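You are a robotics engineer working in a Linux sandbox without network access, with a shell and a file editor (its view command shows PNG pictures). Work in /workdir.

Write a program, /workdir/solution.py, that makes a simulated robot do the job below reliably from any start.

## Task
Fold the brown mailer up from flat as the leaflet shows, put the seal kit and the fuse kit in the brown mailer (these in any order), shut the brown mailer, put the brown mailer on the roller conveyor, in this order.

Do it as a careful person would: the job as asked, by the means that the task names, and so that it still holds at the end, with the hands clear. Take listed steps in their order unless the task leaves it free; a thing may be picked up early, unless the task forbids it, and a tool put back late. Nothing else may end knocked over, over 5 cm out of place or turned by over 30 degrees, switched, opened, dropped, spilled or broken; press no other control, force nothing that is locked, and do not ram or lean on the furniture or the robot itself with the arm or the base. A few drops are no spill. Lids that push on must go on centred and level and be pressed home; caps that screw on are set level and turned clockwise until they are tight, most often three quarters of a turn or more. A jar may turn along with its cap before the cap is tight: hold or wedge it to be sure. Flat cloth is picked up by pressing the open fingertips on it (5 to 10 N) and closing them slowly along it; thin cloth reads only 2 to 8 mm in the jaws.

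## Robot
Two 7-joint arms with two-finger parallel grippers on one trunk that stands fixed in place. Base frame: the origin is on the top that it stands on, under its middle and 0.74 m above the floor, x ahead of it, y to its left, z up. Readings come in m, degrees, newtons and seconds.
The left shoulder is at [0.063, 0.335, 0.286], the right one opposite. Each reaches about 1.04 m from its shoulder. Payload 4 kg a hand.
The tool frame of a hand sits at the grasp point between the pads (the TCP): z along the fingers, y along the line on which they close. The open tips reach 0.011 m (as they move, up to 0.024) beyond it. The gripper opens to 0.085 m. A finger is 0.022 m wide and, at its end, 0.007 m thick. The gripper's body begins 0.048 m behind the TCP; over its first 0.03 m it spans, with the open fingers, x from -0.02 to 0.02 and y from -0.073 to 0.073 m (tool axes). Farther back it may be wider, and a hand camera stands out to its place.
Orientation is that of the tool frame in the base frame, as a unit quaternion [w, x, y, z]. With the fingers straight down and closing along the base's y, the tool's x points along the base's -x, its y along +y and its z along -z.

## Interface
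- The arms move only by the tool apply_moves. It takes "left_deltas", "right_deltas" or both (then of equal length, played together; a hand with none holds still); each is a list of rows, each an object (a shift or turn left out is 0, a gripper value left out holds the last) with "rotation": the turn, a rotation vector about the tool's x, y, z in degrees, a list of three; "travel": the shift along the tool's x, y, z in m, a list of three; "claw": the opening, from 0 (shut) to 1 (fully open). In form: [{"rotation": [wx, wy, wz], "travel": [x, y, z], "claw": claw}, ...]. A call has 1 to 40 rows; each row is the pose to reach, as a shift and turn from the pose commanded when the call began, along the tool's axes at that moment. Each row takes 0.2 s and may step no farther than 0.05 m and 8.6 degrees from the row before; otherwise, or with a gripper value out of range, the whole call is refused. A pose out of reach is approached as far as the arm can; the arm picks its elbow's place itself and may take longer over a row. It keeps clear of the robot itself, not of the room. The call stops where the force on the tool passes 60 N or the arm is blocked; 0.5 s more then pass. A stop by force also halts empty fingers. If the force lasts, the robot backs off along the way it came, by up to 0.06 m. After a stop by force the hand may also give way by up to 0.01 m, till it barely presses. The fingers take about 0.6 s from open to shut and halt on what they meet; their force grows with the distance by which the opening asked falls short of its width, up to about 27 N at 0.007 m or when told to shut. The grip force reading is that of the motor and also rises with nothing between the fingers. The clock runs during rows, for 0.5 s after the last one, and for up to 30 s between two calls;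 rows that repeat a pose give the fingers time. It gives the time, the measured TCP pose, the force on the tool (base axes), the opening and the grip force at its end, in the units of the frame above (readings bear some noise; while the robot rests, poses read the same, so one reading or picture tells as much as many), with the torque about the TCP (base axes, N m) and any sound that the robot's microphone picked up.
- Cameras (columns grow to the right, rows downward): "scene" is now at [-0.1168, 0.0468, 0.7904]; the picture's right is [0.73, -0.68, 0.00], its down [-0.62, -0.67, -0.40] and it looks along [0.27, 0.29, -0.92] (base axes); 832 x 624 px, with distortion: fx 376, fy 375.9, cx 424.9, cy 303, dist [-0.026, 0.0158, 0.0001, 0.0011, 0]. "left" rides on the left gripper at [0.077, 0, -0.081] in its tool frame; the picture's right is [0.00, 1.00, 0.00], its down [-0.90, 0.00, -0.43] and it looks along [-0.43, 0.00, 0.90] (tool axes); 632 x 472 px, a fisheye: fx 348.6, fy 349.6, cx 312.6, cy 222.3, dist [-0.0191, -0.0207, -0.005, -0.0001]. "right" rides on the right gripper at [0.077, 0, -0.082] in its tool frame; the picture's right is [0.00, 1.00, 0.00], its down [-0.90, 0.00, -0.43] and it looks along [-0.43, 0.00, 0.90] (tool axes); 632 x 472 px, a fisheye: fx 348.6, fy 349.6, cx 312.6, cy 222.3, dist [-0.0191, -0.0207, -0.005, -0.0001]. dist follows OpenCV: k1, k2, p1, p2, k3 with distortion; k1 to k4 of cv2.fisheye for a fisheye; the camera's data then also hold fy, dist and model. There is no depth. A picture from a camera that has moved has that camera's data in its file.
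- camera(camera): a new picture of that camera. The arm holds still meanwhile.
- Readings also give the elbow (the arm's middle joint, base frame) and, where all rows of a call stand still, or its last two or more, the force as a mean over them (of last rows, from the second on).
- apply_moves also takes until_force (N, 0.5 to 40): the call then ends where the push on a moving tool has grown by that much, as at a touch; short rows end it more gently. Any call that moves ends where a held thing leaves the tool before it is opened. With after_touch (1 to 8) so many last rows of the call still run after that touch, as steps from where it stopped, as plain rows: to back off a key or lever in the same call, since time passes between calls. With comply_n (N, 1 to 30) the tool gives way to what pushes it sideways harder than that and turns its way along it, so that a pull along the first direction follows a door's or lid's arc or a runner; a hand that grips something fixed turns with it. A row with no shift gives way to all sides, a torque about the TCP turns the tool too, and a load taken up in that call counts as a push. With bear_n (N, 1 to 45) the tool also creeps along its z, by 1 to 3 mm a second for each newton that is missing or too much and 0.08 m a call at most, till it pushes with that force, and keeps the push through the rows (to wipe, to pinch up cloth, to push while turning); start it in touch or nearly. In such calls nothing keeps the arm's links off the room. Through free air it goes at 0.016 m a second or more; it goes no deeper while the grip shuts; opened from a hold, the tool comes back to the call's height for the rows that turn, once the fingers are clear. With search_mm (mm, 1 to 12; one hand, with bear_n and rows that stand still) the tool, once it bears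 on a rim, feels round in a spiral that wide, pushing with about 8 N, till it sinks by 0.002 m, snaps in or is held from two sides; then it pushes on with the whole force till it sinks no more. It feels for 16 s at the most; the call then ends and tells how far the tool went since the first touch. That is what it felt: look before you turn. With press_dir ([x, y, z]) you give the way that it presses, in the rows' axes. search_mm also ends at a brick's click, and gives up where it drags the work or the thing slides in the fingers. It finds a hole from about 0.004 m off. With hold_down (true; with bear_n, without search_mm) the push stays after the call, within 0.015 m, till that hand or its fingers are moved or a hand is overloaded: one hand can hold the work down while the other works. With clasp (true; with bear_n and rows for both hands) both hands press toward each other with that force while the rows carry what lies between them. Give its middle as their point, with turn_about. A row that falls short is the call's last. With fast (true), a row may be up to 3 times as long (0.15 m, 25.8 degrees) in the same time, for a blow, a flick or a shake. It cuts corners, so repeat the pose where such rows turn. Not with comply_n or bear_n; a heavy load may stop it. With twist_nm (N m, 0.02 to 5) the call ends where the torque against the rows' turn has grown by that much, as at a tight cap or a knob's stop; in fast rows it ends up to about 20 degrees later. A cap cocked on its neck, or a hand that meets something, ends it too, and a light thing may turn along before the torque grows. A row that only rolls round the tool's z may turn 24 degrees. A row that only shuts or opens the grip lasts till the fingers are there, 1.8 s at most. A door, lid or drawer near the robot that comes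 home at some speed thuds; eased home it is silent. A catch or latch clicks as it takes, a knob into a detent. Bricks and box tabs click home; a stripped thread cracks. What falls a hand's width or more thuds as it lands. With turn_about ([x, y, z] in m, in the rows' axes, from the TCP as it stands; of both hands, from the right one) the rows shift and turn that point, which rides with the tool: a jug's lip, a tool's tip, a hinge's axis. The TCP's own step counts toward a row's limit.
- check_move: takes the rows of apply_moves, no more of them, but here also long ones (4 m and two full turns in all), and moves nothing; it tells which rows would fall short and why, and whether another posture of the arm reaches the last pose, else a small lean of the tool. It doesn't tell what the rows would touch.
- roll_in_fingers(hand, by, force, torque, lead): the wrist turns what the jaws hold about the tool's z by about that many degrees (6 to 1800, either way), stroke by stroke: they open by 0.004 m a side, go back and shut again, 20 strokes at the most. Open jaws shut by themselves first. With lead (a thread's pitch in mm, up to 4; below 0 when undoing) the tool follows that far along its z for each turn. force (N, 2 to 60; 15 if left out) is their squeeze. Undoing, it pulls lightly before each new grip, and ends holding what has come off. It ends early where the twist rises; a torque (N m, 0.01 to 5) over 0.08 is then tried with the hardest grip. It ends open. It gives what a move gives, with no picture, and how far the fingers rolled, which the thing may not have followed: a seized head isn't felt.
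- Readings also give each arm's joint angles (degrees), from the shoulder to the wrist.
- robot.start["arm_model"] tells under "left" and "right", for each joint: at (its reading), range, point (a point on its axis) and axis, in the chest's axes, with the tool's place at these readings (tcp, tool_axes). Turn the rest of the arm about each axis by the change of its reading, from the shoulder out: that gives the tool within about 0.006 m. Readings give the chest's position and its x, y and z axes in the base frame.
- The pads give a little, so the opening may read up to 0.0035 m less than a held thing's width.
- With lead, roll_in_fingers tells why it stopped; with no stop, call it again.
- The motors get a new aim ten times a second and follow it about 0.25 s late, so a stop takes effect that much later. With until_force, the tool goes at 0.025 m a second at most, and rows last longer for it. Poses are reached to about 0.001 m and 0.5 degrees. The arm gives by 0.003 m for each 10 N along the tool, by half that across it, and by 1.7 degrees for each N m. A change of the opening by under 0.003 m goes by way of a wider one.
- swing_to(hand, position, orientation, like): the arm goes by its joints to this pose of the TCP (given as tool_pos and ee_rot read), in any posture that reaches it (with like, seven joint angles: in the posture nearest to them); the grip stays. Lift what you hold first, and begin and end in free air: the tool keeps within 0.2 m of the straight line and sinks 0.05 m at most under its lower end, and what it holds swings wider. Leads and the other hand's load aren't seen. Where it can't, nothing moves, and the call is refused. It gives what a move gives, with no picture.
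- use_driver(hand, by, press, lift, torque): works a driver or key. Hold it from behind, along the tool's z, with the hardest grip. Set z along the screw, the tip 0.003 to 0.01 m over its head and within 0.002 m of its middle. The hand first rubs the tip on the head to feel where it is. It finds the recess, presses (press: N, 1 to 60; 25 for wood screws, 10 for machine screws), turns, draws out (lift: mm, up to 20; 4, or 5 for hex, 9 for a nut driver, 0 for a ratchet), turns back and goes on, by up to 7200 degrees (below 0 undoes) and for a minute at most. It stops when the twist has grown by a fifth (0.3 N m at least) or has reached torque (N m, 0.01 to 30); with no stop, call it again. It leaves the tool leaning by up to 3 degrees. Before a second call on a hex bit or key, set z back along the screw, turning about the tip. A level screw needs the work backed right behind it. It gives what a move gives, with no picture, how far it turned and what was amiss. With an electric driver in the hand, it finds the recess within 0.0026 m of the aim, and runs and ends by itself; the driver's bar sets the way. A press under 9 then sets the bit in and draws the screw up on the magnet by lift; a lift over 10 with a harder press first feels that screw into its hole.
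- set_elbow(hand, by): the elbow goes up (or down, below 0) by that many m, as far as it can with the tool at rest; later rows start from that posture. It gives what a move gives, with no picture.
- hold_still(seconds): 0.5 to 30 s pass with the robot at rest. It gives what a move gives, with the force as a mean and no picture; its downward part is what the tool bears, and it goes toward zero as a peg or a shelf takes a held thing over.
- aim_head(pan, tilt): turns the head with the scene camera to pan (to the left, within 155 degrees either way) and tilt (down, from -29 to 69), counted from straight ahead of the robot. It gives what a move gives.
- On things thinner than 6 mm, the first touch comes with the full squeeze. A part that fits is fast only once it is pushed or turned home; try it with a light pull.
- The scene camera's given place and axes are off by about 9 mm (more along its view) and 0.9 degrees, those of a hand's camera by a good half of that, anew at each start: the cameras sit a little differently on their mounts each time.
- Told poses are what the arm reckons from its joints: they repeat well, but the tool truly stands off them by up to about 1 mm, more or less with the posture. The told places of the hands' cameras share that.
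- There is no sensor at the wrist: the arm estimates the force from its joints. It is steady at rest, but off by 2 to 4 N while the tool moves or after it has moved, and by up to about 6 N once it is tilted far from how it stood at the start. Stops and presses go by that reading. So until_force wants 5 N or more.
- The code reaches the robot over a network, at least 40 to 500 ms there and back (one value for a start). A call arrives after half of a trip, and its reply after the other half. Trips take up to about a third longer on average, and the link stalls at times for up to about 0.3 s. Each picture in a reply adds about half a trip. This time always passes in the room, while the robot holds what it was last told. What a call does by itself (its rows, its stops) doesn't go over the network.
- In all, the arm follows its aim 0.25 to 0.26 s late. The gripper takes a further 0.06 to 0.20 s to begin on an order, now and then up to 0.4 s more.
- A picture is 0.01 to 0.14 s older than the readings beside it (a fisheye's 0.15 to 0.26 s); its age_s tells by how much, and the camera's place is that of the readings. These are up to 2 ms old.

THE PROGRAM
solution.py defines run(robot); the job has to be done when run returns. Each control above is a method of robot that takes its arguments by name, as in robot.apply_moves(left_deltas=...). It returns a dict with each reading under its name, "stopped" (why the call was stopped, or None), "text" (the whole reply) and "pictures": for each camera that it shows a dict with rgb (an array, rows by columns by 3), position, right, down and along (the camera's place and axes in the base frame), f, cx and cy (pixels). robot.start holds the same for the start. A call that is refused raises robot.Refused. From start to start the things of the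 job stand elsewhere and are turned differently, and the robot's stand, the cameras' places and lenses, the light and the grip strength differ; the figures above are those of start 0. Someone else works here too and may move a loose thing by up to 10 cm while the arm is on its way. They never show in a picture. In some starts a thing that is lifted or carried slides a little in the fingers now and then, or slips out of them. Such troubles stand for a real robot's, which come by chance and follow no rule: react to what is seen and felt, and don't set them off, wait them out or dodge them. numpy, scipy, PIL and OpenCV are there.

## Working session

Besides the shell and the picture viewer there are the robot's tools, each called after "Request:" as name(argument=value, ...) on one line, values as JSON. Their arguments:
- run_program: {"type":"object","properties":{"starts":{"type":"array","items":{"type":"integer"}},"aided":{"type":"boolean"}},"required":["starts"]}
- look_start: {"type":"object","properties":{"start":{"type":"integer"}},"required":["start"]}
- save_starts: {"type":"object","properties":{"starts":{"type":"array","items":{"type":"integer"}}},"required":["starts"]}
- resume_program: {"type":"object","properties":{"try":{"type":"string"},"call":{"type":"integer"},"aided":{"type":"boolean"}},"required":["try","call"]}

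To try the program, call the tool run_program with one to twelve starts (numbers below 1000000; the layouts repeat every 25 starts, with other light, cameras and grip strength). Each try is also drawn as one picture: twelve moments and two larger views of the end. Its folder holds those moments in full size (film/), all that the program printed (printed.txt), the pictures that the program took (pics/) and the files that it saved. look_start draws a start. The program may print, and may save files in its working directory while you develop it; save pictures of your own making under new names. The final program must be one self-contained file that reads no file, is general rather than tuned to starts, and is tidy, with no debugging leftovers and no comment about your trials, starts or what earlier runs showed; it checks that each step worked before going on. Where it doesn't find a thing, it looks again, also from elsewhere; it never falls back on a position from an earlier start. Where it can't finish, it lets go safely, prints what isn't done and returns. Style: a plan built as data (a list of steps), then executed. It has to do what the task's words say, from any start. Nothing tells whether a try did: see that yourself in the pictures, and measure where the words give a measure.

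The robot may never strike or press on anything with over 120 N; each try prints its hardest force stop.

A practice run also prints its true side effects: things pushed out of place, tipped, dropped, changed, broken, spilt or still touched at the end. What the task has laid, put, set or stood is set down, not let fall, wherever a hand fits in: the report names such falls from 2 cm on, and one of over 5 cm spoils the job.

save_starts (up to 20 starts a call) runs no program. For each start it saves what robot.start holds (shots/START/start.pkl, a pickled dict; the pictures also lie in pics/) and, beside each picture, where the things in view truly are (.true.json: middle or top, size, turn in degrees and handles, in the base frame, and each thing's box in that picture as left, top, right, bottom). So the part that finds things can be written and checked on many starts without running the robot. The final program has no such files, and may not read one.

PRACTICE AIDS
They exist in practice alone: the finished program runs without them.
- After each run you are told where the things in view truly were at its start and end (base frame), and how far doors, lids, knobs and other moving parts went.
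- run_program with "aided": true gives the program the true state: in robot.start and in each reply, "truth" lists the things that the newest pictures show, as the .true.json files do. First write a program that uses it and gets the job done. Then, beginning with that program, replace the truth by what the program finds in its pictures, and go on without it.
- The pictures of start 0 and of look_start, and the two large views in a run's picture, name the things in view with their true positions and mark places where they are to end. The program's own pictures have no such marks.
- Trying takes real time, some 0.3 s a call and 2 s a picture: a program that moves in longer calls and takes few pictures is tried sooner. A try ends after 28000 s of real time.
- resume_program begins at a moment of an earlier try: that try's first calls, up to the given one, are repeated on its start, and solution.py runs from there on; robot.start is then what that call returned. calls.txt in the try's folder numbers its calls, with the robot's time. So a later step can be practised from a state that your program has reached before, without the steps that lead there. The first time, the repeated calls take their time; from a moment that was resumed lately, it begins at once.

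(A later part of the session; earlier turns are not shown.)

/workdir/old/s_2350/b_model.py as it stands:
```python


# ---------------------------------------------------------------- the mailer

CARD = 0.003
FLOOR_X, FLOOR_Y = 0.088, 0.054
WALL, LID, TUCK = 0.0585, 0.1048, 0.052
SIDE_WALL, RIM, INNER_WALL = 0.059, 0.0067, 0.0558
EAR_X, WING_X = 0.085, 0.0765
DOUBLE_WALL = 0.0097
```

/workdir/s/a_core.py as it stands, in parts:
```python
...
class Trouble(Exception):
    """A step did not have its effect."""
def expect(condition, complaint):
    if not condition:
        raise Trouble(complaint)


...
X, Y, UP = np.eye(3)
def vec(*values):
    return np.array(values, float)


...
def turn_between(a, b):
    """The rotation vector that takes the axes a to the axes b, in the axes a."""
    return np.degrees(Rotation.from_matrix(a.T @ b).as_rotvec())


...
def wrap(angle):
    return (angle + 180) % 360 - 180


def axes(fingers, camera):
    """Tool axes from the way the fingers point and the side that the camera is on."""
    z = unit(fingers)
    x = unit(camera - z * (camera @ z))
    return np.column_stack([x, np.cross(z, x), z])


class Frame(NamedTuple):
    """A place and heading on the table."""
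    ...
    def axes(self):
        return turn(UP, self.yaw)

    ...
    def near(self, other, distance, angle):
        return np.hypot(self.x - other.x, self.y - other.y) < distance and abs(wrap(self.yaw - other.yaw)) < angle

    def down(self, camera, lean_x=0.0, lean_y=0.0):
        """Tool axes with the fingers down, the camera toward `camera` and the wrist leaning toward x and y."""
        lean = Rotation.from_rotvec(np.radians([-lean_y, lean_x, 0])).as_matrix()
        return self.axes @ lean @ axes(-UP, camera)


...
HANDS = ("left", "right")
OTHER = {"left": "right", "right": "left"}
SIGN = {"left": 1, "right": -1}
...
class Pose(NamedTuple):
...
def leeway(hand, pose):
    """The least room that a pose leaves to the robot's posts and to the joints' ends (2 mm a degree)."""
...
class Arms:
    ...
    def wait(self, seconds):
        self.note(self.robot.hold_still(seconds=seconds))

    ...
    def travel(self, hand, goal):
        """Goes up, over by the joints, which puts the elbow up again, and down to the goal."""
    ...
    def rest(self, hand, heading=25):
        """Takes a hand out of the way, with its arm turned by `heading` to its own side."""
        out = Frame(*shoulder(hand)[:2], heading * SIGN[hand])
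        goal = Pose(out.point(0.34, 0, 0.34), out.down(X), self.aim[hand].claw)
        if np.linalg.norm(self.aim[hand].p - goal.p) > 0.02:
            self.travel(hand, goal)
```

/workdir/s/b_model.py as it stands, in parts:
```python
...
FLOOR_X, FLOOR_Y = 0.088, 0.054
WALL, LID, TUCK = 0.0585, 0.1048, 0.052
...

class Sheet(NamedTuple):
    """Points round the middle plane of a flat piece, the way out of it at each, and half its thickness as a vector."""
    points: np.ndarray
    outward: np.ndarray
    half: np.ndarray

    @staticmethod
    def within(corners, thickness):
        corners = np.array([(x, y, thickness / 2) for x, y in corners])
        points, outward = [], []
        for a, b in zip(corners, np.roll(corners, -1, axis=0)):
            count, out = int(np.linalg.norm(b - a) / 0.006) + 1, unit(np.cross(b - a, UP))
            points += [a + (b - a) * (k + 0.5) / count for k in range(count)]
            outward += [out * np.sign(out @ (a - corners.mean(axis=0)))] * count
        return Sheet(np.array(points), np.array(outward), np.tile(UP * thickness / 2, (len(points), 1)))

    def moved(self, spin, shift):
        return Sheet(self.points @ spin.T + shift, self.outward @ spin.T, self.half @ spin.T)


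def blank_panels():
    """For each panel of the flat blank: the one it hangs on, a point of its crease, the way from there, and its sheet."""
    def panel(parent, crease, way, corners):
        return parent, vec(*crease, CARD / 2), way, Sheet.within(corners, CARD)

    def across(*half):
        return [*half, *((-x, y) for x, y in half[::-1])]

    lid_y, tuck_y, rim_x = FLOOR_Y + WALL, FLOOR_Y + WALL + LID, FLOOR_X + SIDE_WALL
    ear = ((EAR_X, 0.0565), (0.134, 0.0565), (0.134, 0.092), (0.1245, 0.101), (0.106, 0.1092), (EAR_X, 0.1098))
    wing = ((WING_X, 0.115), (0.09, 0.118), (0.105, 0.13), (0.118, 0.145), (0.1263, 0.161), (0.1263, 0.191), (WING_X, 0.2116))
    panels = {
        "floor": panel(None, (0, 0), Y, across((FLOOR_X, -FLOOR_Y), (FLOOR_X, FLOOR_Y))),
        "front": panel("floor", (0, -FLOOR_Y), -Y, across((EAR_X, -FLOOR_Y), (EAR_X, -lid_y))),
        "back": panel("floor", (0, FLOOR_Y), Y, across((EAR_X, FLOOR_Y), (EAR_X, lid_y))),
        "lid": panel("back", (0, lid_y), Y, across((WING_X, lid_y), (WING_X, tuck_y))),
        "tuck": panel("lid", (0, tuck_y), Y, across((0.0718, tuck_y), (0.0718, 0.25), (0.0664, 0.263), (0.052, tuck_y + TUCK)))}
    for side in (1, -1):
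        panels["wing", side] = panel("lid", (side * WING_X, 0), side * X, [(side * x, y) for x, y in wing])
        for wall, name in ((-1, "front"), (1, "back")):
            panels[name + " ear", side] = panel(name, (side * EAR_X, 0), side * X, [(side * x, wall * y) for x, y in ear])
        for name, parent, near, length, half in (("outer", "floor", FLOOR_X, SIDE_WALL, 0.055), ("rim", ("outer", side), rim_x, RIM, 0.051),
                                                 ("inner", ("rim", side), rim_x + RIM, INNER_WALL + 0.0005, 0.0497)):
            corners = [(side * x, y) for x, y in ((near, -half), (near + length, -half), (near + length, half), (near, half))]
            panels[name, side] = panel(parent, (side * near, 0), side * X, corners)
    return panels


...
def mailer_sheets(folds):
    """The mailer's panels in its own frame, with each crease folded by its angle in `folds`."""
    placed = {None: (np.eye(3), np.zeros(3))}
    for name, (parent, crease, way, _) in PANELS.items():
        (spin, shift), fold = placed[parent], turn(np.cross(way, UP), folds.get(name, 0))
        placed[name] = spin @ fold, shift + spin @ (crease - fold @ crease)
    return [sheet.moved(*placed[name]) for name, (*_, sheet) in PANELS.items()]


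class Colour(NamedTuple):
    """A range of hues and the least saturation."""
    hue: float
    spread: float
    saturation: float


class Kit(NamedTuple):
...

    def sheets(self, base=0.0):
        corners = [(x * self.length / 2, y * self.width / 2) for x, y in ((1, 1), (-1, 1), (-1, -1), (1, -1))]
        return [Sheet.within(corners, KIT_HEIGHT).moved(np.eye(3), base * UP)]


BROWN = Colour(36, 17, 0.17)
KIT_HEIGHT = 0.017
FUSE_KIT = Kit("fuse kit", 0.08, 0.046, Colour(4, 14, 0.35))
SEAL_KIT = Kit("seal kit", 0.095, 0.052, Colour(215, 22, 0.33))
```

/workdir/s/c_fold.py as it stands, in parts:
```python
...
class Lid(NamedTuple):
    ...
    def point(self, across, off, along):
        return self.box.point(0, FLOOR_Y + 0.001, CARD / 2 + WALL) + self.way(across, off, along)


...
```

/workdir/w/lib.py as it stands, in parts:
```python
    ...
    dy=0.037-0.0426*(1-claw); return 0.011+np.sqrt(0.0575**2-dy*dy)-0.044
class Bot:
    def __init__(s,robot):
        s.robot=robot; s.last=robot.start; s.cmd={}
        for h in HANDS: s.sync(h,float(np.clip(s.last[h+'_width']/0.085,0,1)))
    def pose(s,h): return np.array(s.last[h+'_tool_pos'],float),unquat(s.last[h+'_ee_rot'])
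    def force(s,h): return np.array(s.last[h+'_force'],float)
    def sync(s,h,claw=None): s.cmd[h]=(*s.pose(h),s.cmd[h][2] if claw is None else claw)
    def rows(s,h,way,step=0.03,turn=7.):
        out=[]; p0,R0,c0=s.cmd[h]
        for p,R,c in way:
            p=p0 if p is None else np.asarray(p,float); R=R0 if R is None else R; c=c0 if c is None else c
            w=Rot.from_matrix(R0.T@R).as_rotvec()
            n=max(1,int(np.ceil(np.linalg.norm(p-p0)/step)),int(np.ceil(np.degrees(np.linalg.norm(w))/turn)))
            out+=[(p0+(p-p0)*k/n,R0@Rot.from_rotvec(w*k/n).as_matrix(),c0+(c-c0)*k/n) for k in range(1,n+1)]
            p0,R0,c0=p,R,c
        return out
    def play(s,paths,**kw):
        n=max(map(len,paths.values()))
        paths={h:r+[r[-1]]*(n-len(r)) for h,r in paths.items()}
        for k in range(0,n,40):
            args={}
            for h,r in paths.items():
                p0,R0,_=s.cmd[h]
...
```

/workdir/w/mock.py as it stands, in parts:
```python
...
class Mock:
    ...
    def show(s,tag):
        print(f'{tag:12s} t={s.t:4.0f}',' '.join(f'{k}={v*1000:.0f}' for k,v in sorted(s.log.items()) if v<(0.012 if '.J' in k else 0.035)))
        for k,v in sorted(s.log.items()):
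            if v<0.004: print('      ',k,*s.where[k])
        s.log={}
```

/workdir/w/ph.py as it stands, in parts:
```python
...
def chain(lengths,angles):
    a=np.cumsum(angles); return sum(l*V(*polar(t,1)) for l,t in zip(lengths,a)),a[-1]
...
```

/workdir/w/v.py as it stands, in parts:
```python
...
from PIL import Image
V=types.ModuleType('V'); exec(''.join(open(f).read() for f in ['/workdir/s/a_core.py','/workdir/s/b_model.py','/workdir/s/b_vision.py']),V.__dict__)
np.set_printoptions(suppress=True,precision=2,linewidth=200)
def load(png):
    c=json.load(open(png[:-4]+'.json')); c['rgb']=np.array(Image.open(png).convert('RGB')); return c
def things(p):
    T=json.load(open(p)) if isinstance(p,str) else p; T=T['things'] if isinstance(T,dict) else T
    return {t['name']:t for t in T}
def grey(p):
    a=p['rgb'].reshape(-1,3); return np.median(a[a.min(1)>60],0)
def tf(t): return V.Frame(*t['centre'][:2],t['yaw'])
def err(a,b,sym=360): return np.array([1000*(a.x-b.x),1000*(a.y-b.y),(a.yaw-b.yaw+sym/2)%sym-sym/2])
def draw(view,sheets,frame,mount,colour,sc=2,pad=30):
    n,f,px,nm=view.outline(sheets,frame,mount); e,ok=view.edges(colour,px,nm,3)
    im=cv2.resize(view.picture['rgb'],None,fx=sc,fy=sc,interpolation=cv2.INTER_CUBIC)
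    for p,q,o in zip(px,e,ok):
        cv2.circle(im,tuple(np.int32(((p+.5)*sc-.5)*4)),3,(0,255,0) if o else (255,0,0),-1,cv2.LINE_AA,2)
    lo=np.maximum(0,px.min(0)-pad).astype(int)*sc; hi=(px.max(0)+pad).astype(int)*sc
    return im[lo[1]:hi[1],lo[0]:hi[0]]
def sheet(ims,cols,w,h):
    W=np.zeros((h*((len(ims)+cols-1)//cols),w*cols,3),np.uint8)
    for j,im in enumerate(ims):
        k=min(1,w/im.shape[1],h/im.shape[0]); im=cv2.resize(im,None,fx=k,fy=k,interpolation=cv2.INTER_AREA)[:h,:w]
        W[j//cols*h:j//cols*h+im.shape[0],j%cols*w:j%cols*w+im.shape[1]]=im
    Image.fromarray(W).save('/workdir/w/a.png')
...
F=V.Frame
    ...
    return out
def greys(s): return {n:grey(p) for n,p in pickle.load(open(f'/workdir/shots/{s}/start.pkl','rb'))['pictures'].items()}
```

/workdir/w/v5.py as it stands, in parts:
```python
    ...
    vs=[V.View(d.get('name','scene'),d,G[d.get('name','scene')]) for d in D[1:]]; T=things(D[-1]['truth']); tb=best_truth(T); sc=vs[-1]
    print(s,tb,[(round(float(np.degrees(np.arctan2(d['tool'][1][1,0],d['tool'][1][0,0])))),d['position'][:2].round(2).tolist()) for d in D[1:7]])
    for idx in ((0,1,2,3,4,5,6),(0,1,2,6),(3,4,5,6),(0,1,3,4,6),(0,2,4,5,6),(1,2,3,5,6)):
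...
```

View /workdir/w/a.png

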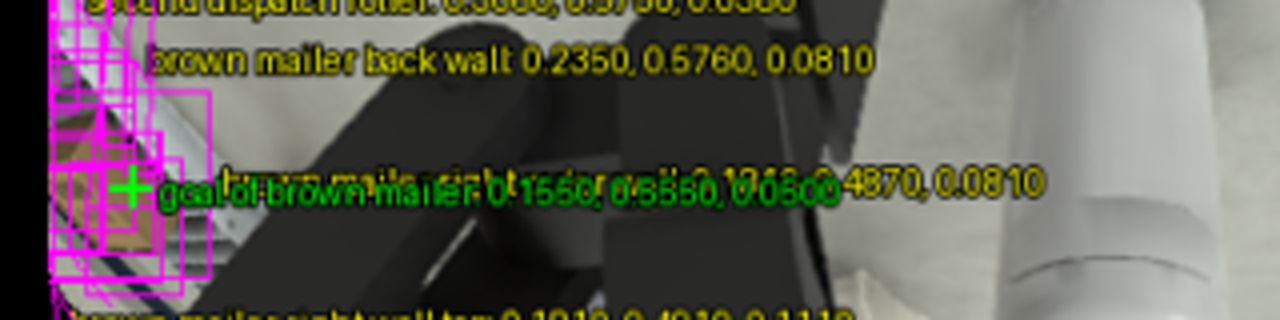

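```bash
cd /workdir
cat > s/b_vision.py <<'E'


# ---------------------------------------------------------------- pictures

CELL = 0.004
GRID = np.stack(np.meshgrid(np.arange(-0.4, 0.8, CELL), np.arange(-0.9, 0.9, CELL), 0.0, indexing="ij"), axis=-1)[:, :, 0]


def sample(image, pixels):
    pixels = pixels.astype(np.float32)
    return cv2.remap(image, pixels[..., 0], pixels[..., 1], cv2.INTER_LINEAR)


def paint(size, sheets, pixels):
    """A mask of the sheets, whose points lie at these pixels."""
    mask = np.zeros(size, np.uint8)
    for loop in np.split(pixels, np.cumsum([len(sheet.points) for sheet in sheets])[:-1]):
        cv2.fillPoly(mask, [np.int32(np.clip(loop, -2000, 2000) * 8)], 1, shift=3)
    return mask


class View:
    """A picture, balanced so that the table is grey. `mount` is the camera's error: a shift and a turn in its own axes."""

    def __init__(self, camera, picture, grey, mount):
        self.camera, self.picture, self.mount, self.eye = camera, picture, mount, vec(*picture["position"])
        self.rgb = cv2.GaussianBlur(np.float32(picture["rgb"] / grey), (0, 0), 0.6)
        self.hue, self.saturation, self.value = cv2.split(cv2.cvtColor(self.rgb, cv2.COLOR_RGB2HSV))
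        self.clutter = np.zeros_like(self.value)

    def mask(self, colour):
        return np.float32((abs(wrap(self.hue - colour.hue)) < colour.spread) & (self.saturation > colour.saturation) & (self.value > 0.12))

    def project(self, points):
        told = self.picture
        local = (points - self.eye) @ np.column_stack([told["right"], told["down"], told["along"]])
        x, y, z = np.moveaxis((local - self.mount[:3]) @ Rotation.from_rotvec(self.mount[3:]).as_matrix(), -1, 0)
        if told["model"] == "fisheye":
            radius = np.hypot(x, y) + 1e-9
            angle = np.minimum(np.arctan2(radius, z), 1.4)
            scale = angle * np.polyval([*told["dist"][::-1], 1], angle ** 2) / radius
            u, v = x * scale, y * scale
        else:
            k1, k2, p1, p2, k3 = told["dist"]
            a, b = x / np.maximum(z, 0.01), y / np.maximum(z, 0.01)
            square = np.minimum(a * a + b * b, 4)
            scale = np.polyval([k3, k2, k1, 1], square)
            u, v = a * scale + 2 * p1 * a * b + p2 * (square + 2 * a * a), b * scale + 2 * p2 * a * b + p1 * (square + 2 * b * b)
        return np.stack([told["f"] * u + told["cx"], told["fy"] * v + told["cy"]], axis=-1)

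    def from_above(self, image, height=0.0):
        """The image laid flat on the grid."""
        return sample(image, self.project(GRID + height * UP))

    def covered(self, sheets, frame):
        shape = placed(sheets, frame)
        return np.maximum(*(paint(self.value.shape, sheets, self.project(shape.points + face * shape.half)) for face in (1, -1)))

    def outline(self, sheets, frame, margin=5):
        """The points of a shape that have `margin` free pixels beyond them: their numbers, faces, pixels and normals."""
        shape = placed(sheets, frame)
        middle = self.project(shape.points)
        along, out, face = (self.project(shape.points + 1e-3 * way) - middle
                            for way in (np.cross(shape.half, shape.outward), shape.outward, shape.half))
        normals = along[:, ::-1] * (1, -1) / (np.linalg.norm(along, axis=1, keepdims=True) + 1e-12)
        normals *= np.sign(np.sum(normals * out, axis=1, keepdims=True))
        faces = np.sign(np.sum(normals * face, axis=1, keepdims=True))
        pixels = self.project(shape.points + faces * shape.half)
        taken = sample(self.covered(sheets, frame) + self.clutter, pixels[:, None] + normals[:, None] * np.linspace(2, margin, 4)[:, None])
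        framed = np.all((pixels > margin) & (pixels < np.subtract(self.value.shape[::-1], margin)), axis=1)
        numbers = np.flatnonzero(framed & (taken.max(axis=1) < 0.5))
        return numbers, faces[numbers], pixels[numbers], normals[numbers]

    def matches(self, sheets, frame, colour, reach):
        """The outline's points that have an edge of the colour within `reach` pixels: numbers, faces, edges and normals."""
        numbers, faces, pixels, normals = self.outline(sheets, frame)
        if not len(numbers):
            return numbers, faces, pixels, normals
        steps = np.arange(-reach - 3, reach + 3.1, 0.5)
        inside = sample(self.mask(colour), pixels[:, None] + normals[:, None] * steps[:, None])
        drop = np.lib.stride_tricks.sliding_window_view(inside, 13, axis=1) @ (np.sign(np.arange(6, -7, -1)) / 6)
        best = np.argmax(drop - 0.3 * abs(steps[6:-6]) / reach, axis=1)
        edges = pixels + normals * steps[6:-6][best, None]
        pure = cv2.cvtColor(np.float32([[[colour.hue, 1, 1]]]), cv2.COLOR_HSV2RGB)[0, 0]
        for _ in range(2):
            tint = sample(self.rgb, edges[:, None] + normals[:, None] * np.linspace(-2.5, 2.5, 11)[:, None]) @ (pure - pure.mean())
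            part = np.clip((tint - tint[:, -1:]) / np.maximum(tint[:, :1] - tint[:, -1:], 1e-6), 0, 1)
            edges = edges + normals * (part.sum(axis=1, keepdims=True) - 5.5) / 2
        found = drop[np.arange(len(best)), best] > 0.6
        return numbers[found], faces[found], edges[found], normals[found]

    def agreement(self, sheets, frame, colour):
        """How many points of the outline lie on the colour's edge, and how many amid the colour; the rest are hidden."""
        slack = max(2.5, 0.005 * self.picture["f"] / np.linalg.norm(self.eye - frame.point(0, 0, 0.03)))
        _, _, pixels, normals = self.outline(sheets, frame, 2 * slack)
        if not len(pixels):
            return 0, 0
        inner, outer = sample(self.mask(colour), pixels[:, None] + normals[:, None] * vec(-slack, slack)[:, None]).T > 0.5
        return np.sum(inner & ~outer), np.sum(outer)

    def search(self, sheets, colour, near, yaws, distance):
        """The frame within `distance` of `near` at which a shape best covers a patch of its colour."""
        seen, found = self.from_above(self.mask(colour) * (self.value > colour.brightness) * (1 - self.clutter)), []
        too_far = np.hypot(GRID[..., 0] - near.x, GRID[..., 1] - near.y) > distance
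        for yaw in yaws:
            rays = placed(sheets, near._replace(yaw=yaw)).points - self.eye
            cells = ((self.eye - rays * self.eye[2] / rays[:, 2:])[:, :2] - (near.x, near.y)) / CELL
            centre = int(abs(cells).max()) + 5
            stamp = paint((2 * centre + 1,) * 2, sheets, cells[:, ::-1] + centre)
            ring = cv2.dilate(stamp, np.ones((9, 9))) - cv2.dilate(stamp, np.ones((3, 3)))
            score = cv2.filter2D(seen, -1, stamp / stamp.sum() - 1.5 * ring / ring.sum(), borderType=cv2.BORDER_CONSTANT) - 9 * too_far
            cell = np.unravel_index(score.argmax(), score.shape)
            found.append((score[cell], Frame(*GRID[cell][:2], yaw)))
        return max(found)[1]


def fit(model, colour, values, spreads, reaches=(10, 5, 3)):
    """Adjusts `values`, each held loosely within its spread, till the model's outlines lie on the colour's edges.

    `model` turns the values into a list of views, each with the sheets and the frame that it should show.
    """
    prior, offsets = vec(*values), np.zeros(len(values))
    for reach in reaches:
        matches = [view.matches(sheets, frame, colour, reach) for view, sheets, frame in model(prior + offsets * spreads)]

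        def misses(trial):
            gaps = []
            for (view, sheets, frame), (numbers, faces, edges, normals) in zip(model(prior + trial * spreads), matches):
                shape = placed(sheets, frame)
                gaps.append(np.sum((view.project(shape.points[numbers] + faces * shape.half[numbers]) - edges) * normals, axis=1))
            gaps, width = np.concatenate(gaps), reach / 4
            return np.concatenate([np.sign(gaps) * width * np.sqrt(np.log1p((gaps / width) ** 2)), trial])

        offsets = least_squares(misses, offsets, max_nfev=12, xtol=1e-4, ftol=1e-4).x
    return prior + offsets * spreads


# ---------------------------------------------------------------- looking

CAMERAS = ("scene", *HANDS)
WORKPLACE = Frame(0.2, 0, 0)
ROLLER_PITCH, ROLLER_TOP = 0.031, 0.05


def lookouts(hand, target):
    """The poses, at various turns of the wrist, from which a hand's camera sees the spot from above."""
    def pose(yaw, lean):
        tool = Frame(0, 0, yaw).down(X, lean)
        sight = tool @ vec(-0.2, 0, 1)
        return Pose(target + sight * 0.39 / sight[2] - tool @ vec(0.077, 0, -0.081), tool, 0.0)

    turns = ([p for p in (pose(yaw, lean) for lean in (0, 10, -10, 20, -20)) if leeway(hand, p) > 0.03] for yaw in range(0, 360, 15))
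    return [poses[0] for poses in turns if poses]


class Eyes:
    """Finds things in the pictures, and keeps the cameras' mounts and what was last seen of the mailer."""

    def __init__(self, robot, arms):
        self.robot, self.arms = robot, arms
        pictures = {camera: robot.start["pictures"][camera]["rgb"] for camera in CAMERAS}
        self.greys = {camera: np.median(rgb[rgb.min(axis=2) > 60], axis=0) for camera, rgb in pictures.items()}
        self.mounts = {camera: np.zeros(6) for camera in CAMERAS}
        self.box, self.folds, self.clutter, self.sittings = None, {}, None, []

    def view(self, camera):
        view = View(camera, self.robot.camera(camera=camera)["pictures"][camera], self.greys[camera], self.mounts[camera])
        if camera == "scene" and self.clutter is not None:
            view.clutter = self.clutter
        return view

    def views_from(self, hand, poses):
        views = []
        self.arms.rest(OTHER[hand])
        for pose in poses:
            self.arms.travel(hand, pose)
            self.arms.wait(0.5)
            views.append(self.view(hand))
        self.arms.rest(hand)
        return views

    def look_round(self):
        """The head's view and, for as long as more are asked for, the hands' views of one part of the table after another."""
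        yield self.view("scene")
        for hand, x, y in (("left", 0.2, -0.15), ("right", 0.2, 0.15), ("left", 0.45, 0.2), ("right", 0.3, -0.35)):
            yield from self.views_from(hand, lookouts(hand, vec(x, y, 0))[:1])

    def likeliest_fold(self, views, box, folds, crease):
        """The angle of a crease that best explains where there is card; the given one if the views don't tell."""
        evidence = [(1 - view.clutter) * np.where(view.mask(BROWN), 1, -1.0 * (view.value > 0.5)) for view in views]

        def merit(angle):
            sheets = mailer_sheets({**folds, crease: angle})
            return sum(np.sum(seen[view.covered(sheets, box) > 0]) for view, seen in zip(views, evidence)) - abs(angle - folds[crease])

        return max([folds[crease], *range(-50, 121, 10)], key=merit)

    def measure_mailer(self, view, box, expected):
        """The mailer's frame and folds, from a rough frame; the creases in `expected` are measured afresh."""
        folds = {**self.folds, **expected}
        sheets = mailer_sheets(folds)
        box = Frame(*fit(lambda v: [(view, sheets, Frame(*v))], BROWN, box, vec(0.02, 0.02, 8), (10, 5)))
        views = [view, *map(self.view, HANDS)] if expected else []
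        for crease in expected:
            folds[crease] = self.likeliest_fold(views, box, folds, crease)
        values = fit(lambda v: [(view, mailer_sheets(dict(zip(folds, v[3:]))), Frame(*v[:3]))], BROWN, [*box, *folds.values()],
                     vec(0.02, 0.02, 8, *(1.5 if crease in expected or crease == "lid" else 0.5 for crease in folds)), (6, 3))
        return Frame(*values[:3]), dict(zip(folds, values[3:]))

    def find_mailer(self, expected=()):
        """Looks for the mailer round its last place, then all over the table."""
        expected = dict(expected)
        sheets, regions = mailer_sheets({**self.folds, **expected}), [(WORKPLACE, range(0, 360, 6), 0.6)]
        if self.box:
            regions.insert(0, (self.box, self.box.yaw + np.arange(-20, 21, 4), 0.13))
        for view in self.look_round():
            for region in regions:
                box, folds = self.measure_mailer(view, view.search(sheets, BROWN, *region), expected)
                on_edge, amid = view.agreement(mailer_sheets(folds), box, BROWN)
                if on_edge > 70 and amid < 0.3 * on_edge:
                    self.box, self.folds = box, folds
                    return box
        raise Trouble("the mailer is not to be seen")

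    def confirm(self, hand):
        """Makes sure, with a hand over the mailer, that nobody has moved it since it was last seen."""
        sheets = mailer_sheets(self.folds)
        on_edge, amid = np.sum([self.view(camera).agreement(sheets, self.box, BROWN) for camera in ("scene", hand)], axis=0)
        expect(amid < 0.3 * on_edge, "the mailer is not where it was")

    def calibrate(self, count):
        """Finds how the cameras sit, from `count` views of the mailer by each hand, and all such views taken before."""
        box, views = self.find_mailer(), []
        for hand in HANDS:
            choices = itertools.combinations(lookouts(hand, box.point(0, 0.03, 0)), count)
            views += self.views_from(hand, max(choices, default=[], key=lambda poses: (
                np.linalg.norm(turn_between(poses[0].axes, poses[-1].axes)), sum(SIGN[hand] * pose.axes[1, 0] for pose in poses))))
        views.append(self.view("scene"))
        expect(self.find_mailer().near(box, 0.003, 1), "the mailer moved while it was being measured")
        sittings = self.sittings + [(views, mailer_sheets(self.folds), box)]

        def model(values):
            self.mounts = dict(zip(CAMERAS, values[:18].reshape(3, 6)))
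            for view in itertools.chain(*(views for views, _, _ in sittings)):
                view.mount = self.mounts[view.camera]
            return [(view, sheets, Frame(*place)) for (views, sheets, _), place in zip(sittings, values[18:].reshape(-1, 3)) for view in views]

        values = fit(model, BROWN, np.concatenate([*self.mounts.values(), *(box for _, _, box in sittings)]),
                     np.concatenate([np.tile(np.repeat([0.006, 0.012], 3), 3), np.tile([0.03, 0.03, 3], len(sittings))]), (24, 12, 5, 3, 3))
        for view, sheets, place in model(values):
            on_edge, amid = view.agreement(sheets, place, BROWN)
            expect(amid < 0.2 * on_edge, "the cameras do not agree on the mailer")
        self.sittings = [(views, sheets, Frame(*place)) for (views, sheets, _), place in zip(sittings, values[18:].reshape(-1, 3))]
        self.find_mailer()

    def note_clutter(self):
        """Marks whatever else is brown in the head's view, so that it is not taken for the mailer."""
        view = self.view("scene")
        mailer = cv2.dilate(view.covered(mailer_sheets(self.folds), self.box), np.ones((15, 15)))
        self.clutter = cv2.dilate(cv2.morphologyEx(view.mask(BROWN) * (1 - mailer), cv2.MORPH_OPEN, np.ones((5, 5))), np.ones((5, 5)))

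    def leaflet_ahead(self):
        """Whether the leaflet's brown drawings stand in front of the robot."""
        x, y = GRID[..., 0], GRID[..., 1]
        return self.view("scene").from_above(self.clutter)[(abs(x - 0.55) < 0.15) & (abs(y + 0.2) < 0.2)].mean() > 0.08

    @staticmethod
    def kit_in(view, kit, near, distance):
        """The frame of a kit that lies on the table within `distance` of `near`; None if the view shows none."""
        sheets = kit.sheets()
        rough = view.search(sheets, kit.colour, near, range(0, 180, 10), distance)
        place = Frame(*fit(lambda v: [(view, sheets, Frame(*v))], kit.colour, rough, vec(0.02, 0.02, 10), (12, 5, 3)))
        on_edge, amid = view.agreement(sheets, place, kit.colour)
        return place if on_edge > 22 and amid < 0.2 * on_edge else None

    def find_kit(self, kit):
        for view in self.look_round():
            if place := self.kit_in(view, kit, WORKPLACE, 0.65):
                return place
        raise Trouble(f"the {kit.name} is not to be seen")

    def is_packed(self, kit):
        """Whether the head sees a good part of a kit through the top of the open mailer."""
        view = self.view("scene")
        opening = view.covered([Sheet.within(rectangle(0.078, 0.052), 0).moved(np.eye(3), WALL * UP)], self.box)
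        return np.sum(view.mask(kit.colour) * opening) > 0.15 * view.covered(kit.sheets(), self.box).sum()

    def find_conveyor(self):
        """The middle of the patch that is striped like the rollers."""
        wave, striped = np.exp(2j * np.pi * GRID[..., 0] / ROLLER_PITCH), np.zeros(GRID.shape[:2], np.float32)
        stamp = np.pad(np.ones((107, 47)), 8)
        kernel = stamp / stamp.sum() - 0.3 * (1 - stamp) / (1 - stamp).sum()
        for view in itertools.chain(map(self.view, HANDS), self.look_round()):
            level = view.from_above(view.value, ROLLER_TOP - 0.008)
            mean, real, imaginary = (cv2.GaussianBlur(part, (0, 0), 1, sigmaY=7) for part in (level, level * wave.real, level * wave.imag))
            striped = np.maximum(striped, np.float32(np.hypot(real, imaginary) > 0.09 * mean + 0.02))
            score = cv2.filter2D(striped, -1, kernel, borderType=cv2.BORDER_CONSTANT)
            if view.camera == "scene" or score.max() > 0.9:
                if score.max() > 0.7:
                    return Frame(*GRID[score > score.max() - 0.02].mean(axis=0))
        raise Trouble("the conveyor is not to be seen")
E
python3 - <<'E'
s=open('/workdir/s/b_model.py').read()
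s=s.replace('''class Sheet(NamedTuple):''','''def rectangle(x, y):
    return [(x, y), (-x, y), (-x, -y), (x, -y)]


class Sheet(NamedTuple):''')
s=s.replace('''def blank_panels():''','''def placed(sheets, frame):
    """All the sheets as one, set down at a frame."""
    return Sheet(*map(np.vstack, zip(*sheets))).moved(frame.axes, frame.point(0, 0, 0))


def blank_panels():''')
s=s.replace('across((FLOOR_X, -FLOOR_Y), (FLOOR_X, FLOOR_Y)))','rectangle(FLOOR_X, FLOOR_Y))')
s=s.replace('''    placed = {None: (np.eye(3), np.zeros(3))}''','''    moves = {None: (np.eye(3), np.zeros(3))}''').replace("fold = placed[parent]","fold = moves[parent]").replace("        placed[name] = spin","        moves[name] = spin").replace("sheet.moved(*placed[name])","sheet.moved(*moves[name])")
s=s.replace('''    """A range of hues and the least saturation."""''','''    """A range of hues, the least saturation, and the least brightness of a face that is turned up."""''').replace("    saturation: float\n","    saturation: float\n    brightness: float\n")
s=s.replace('''    def sheets(self, base=0.0):
        corners = [(x * self.length / 2, y * self.width / 2) for x, y in ((1, 1), (-1, 1), (-1, -1), (1, -1))]
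        return [Sheet.within(corners, KIT_HEIGHT).moved(np.eye(3), base * UP)]''','''    def sheets(self):
        return [Sheet.within(rectangle(self.length / 2, self.width / 2), KIT_HEIGHT)]''')
s=s.replace("Colour(36, 17, 0.17)","Colour(36, 17, 0.17, 0)").replace("Colour(4, 14, 0.35)","Colour(4, 14, 0.35, 0.7)").replace("Colour(215, 22, 0.33)","Colour(215, 22, 0.33, 0.7)")
open('/workdir/s/b_model.py','w').write(s)
s=open('/workdir/w/v.py').read()
a=s.index('def draw('); b=s.index('def sheet(')
s=s[:a]+'''def draw(view,sheets,frame,colour,sc=2,pad=30):
    n,f,px,nm=view.outline(sheets,frame); ok=set(view.matches(sheets,frame,colour,3)[0])
    im=cv2.resize(view.picture['rgb'],None,fx=sc,fy=sc,interpolation=cv2.INTER_CUBIC)
    for p,o in zip(px,n):
        cv2.circle(im,tuple(np.int32(((p+.5)*sc-.5)*4)),3,(0,255,0) if o in ok else (255,0,0),-1,cv2.LINE_AA,2)
    if not len(n): return im
    lo=np.maximum(0,px.min(0)-pad).astype(int)*sc; hi=(px.max(0)+pad).astype(int)*sc
    return im[lo[1]:hi[1],lo[0]:hi[0]]
'''+s[b:]
s+='''
class Bot:
    def __init__(s,n): s.start=pickle.load(open(f'/workdir/shots/{n}/start.pkl','rb')); s.pics=dict(s.start['pictures'])
    def camera(s,camera): return {'pictures':{camera:s.pics[camera]}}
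def eyes_for(n):
    e=V.Eyes(Bot(n),None); e.views_from=lambda *a:[]; return e
def best_truth(T):
    b=tf(T['brown mailer']); loc={'tuck flap':(0,0.2432),'lid':(0,0.1648),'right inner wall':(0.182,0),'left inner wall':(-0.182,0),'front wall':(0,-0.0833),'back wall':(0,0.0833),'right outer wall':(0.1177,0),'left outer wall':(-0.1177,0),'right wall top':(0.1507,0),'left wall top':(-0.1507,0)}
    A=[(v,T['brown mailer '+k]['centre'][:2]) for k,v in loc.items() if 'brown mailer '+k in T]
    return F(*V.least_squares(lambda x:np.concatenate([F(*x).point(*v,0)[:2]-c for v,c in A]+[x[:2]-np.array(b[:2])]),b).x) if A else b
def cheat_calibrate(e,T):
    v=e.view('scene'); tb=best_truth(T); sh=V.mailer_sheets({})
    def model(x): v.mount=x; return [(v,sh,tb)]
    e.mounts['scene']=V.fit(model,V.BROWN,Z,V.vec(*[.009]*3,*[.016]*3),(24,12,5,3,3))
'''
open('/workdir/w/v.py','w').write(s)
E
cat > w/v1.py <<'E'
from v import *
ims=[]
for s in range(25):
    e=eyes_for(s); T=things(f'/workdir/shots/{s}/pics/000_scene.true.json'); t0=time.time()
    out=f"{s:2d} {err(e.find_mailer(),tf(T['brown mailer'])).round(0)}"; cheat_calibrate(e,T); e.find_mailer(); e.note_clutter(); out+=f" leaflet {int(e.leaflet_ahead())}"
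    for k in (V.FUSE_KIT,V.SEAL_KIT):
        try: out+=f" | {err(e.find_kit(k),tf(T[k.name]),180).round(0)}"
        except V.Trouble as x: out+=' | '+str(x)
    try: c=e.find_conveyor(); out+=f" | conv {((np.array(c[:2])-T['roller conveyor']['top'][:2])*1000).round()}"
    except V.Trouble as x: out+=' | '+str(x)
    except KeyError: out+=f' | conv {c[:2]}'
    print(out,[round(float(e.view(c).mask(V.BROWN).mean()),2) for c in V.CAMERAS],round(time.time()-t0,1))
E
cd w; python3 v1.py
```

```text
 0 [-21.   9.  -1.] leaflet 0 | [ 0.  1. -1.] | [ 2.  0. -0.] | conv [-29.   1.] [0.06, 0.03, 0.06] 1.1
 1 [ 5. 12.  0.] leaflet 0 | [ 0.  1. -2.] | [ 0.  0. -2.] | the conveyor is not to be seen [0.06, 0.06, 0.08] 1.2Traceback (most recent call last):
  File "/workdir/w/v1.py", line 5, in <module>
    out=f"{s:2d} {err(e.find_mailer(),tf(T['brown mailer'])).round(0)}"; cheat_calibrate(e,T); e.find_mailer(); e.note_clutter(); out+=f" leaflet {int(e.leaflet_ahead())}"
                      ~~~~~~~~~~~~~^^
  File "<string>", line 642, in find_mailer
V.Trouble: the mailer is not to be seen
```

```bash
cd /workdir; sed -i 's/if on_edge > 70 and amid < 0.3 \* on_edge:/if on_edge > 70 and amid < (0.3 if self.sittings else 0.8) * on_edge:/' s/b_vision.py
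cat > w/v7.py <<'E'
from v import *
ims=[]
for s in (0,1,2,12,19,20,7,5):
    e=eyes_for(s); wave=np.exp(2j*np.pi*V.GRID[...,0]/0.031); row=[]
    for c in V.CAMERAS:
        v=e.view(c); level=v.from_above(v.value,0.042)
        mean,re,im=(cv2.GaussianBlur(p,(0,0),1,sigmaY=7) for p in (level,level*wave.real,level*wave.imag))
        a=np.hypot(re,im)/(mean+0.2); sl=(slice(20,230),slice(310,450) if s not in(2,19) else slice(0,140))
        if c=='scene' or (c=='left')==(s not in (2,19)): row+= [np.clip(level[sl]*130,0,255),np.clip(a[sl]*1500,0,255)]
    ims.append(np.dstack([np.uint8(np.hstack(row))]*3))
sheet(ims,3,560,215)
E
cd w; python3 v7.py; python3 v1.py
```

```text
 0 [-21.   9.  -1.] leaflet 0 | [ 0.  1. -1.] | [ 2.  0. -0.] | conv [-29.   1.] [0.06, 0.03, 0.06] 1.3
 1 [ 5. 12.  0.] leaflet 0 | [ 0.  1. -2.] | [ 0.  0. -2.] | the conveyor is not to be seen [0.06, 0.06, 0.08] 1.4
 2 [-0.  8. -0.] leaflet 1 | [ 1. -2. -2.] | [ 1. -0. -1.] | conv [ 3. -8.] [0.05, 0.07, 0.04] 1.3
 3 [  4. -16.   0.] leaflet 1 | [ 1. -1. -2.] | [ 0. -1.  0.] | the conveyor is not to be seen [0.06, 0.04, 0.04] 1.4
 4 [-4. 11.  1.] leaflet 0 | [ 1.  1. -1.] | [ 1.  1. -1.] | conv [-2.  8.] [0.04, 0.08, 0.09] 1.2
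 5 [7. 8. 0.] leaflet 0 | [ 1.  1. -2.] | [ 2.  1. -1.] | conv [-1.  6.] [0.05, 0.08, 0.1] 1.2
 6 [-14.  -5.  -1.] leaflet 0 | [ 1.  1. -1.] | [ 1.  2. -1.] | conv [3. 4.] [0.04, 0.12, 0.14] 1.2
 7 [13.  1. -1.] leaflet 0 | [ 2. -0. -0.] | [ 2.  1. -2.] | the conveyor is not to be seen [0.04, 0.03, 0.1] 1.4
 8 [ -9. -15.  -1.] leaflet 0 | [ 1.  1. -1.] | [ 1.  0. -1.] | conv [7. 4.] [0.05, 0.05, 0.11] 1.2
 9 [-4.  9. -0.] leaflet 0 | [ 1.  1. -2.] | [ 2.  1. -1.] | conv [0. 4.] [0.05, 0.09, 0.09] 1.3
10 [10. 15. -2.] leaflet 0 | [ 1.  1. -1.] | [ 1. -1. -1.] | the conveyor is not to be seen [0.07, 0.02, 0.11] 1.4
11 [-6. -7.  1.] leaflet 0 | [ 2.  0. -1.] | [ 2.  1. -1.] | the conveyor is not to be seen [0.05, 0.07, 0.12] 1.4
12 [2. 4. 0.] leaflet 0 | [ 1. -0. -1.] | [ 1.  1. -1.] | the conveyor is not to be seen [0.06, 0.01, 0.01] 1.4
13 [-3. 18.  0.] leaflet 0 | [ 2. -0. -2.] | [ 2.  1. -0.] | the conveyor is not to be seen [0.05, 0.03, 0.05] 1.5
14 [-5. 11. -0.] leaflet 0 | [ 3.  0. -1.] | [ 3. -0. -1.] | conv [-2.  6.] [0.04, 0.1, 0.12] 1.2
15 [-3. 12. -0.] leaflet 0 | [ 2.  1. -2.] | [ 3.  1. -1.] | conv [ 2. -0.] [0.05, 0.05, 0.08] 1.3
16 [-7.  5.  0.] leaflet 0 | [ 1.  1. -0.] | [ 1.  1. -1.] | the conveyor is not to be seen [0.05, 0.01, 0.02] 1.3
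17 [ 0. 12. -0.] leaflet 0 | [ 1. -0. -0.] | [ 1. -1. -1.] | the conveyor is not to be seen [0.06, 0.02, 0.03] 1.3
18 [-13.   6.   1.] leaflet 0 | [ 0.  2. -1.] | [ 2.  0. -0.] | conv [-2.  2.] [0.05, 0.06, 0.07] 1.1
19 [ -7. -18.  -0.] leaflet 1 | [ 2. -1. -1.] | [ 2. -1. -1.] | the conveyor is not to be seen [0.06, 0.14, 0.05] 1.2
20 [ 7. -0. -1.] leaflet 0 | [ 1.  1. -2.] | [ 0. -0. -1.] | conv [-13.   6.] [0.07, 0.01, 0.03] 1.0
21 [ 7. 27. -0.] leaflet 0 | [ 1.  1. -1.] | [ 2.  1. -1.] | the conveyor is not to be seen [0.05, 0.07, 0.1] 1.1
22 [ 13. -18.   0.] leaflet 0 | [ 2. -0. -2.] | [ 0.  1. -1.] | conv [0. 6.] [0.07, 0.05, 0.11] 1.0
23 [-10.   3.  -1.] leaflet 0 | [ 1. -0. -1.] | [ 1.  1. -0.] | the conveyor is not to be seen [0.07, 0.02, 0.06] 1.2
24 [ 9. -3. -1.] leaflet 0 | [ 1.  0. -1.] | [ 1. -0. -2.] | the conveyor is not to be seen [0.05, 0.03, 0.08] 1.2
```

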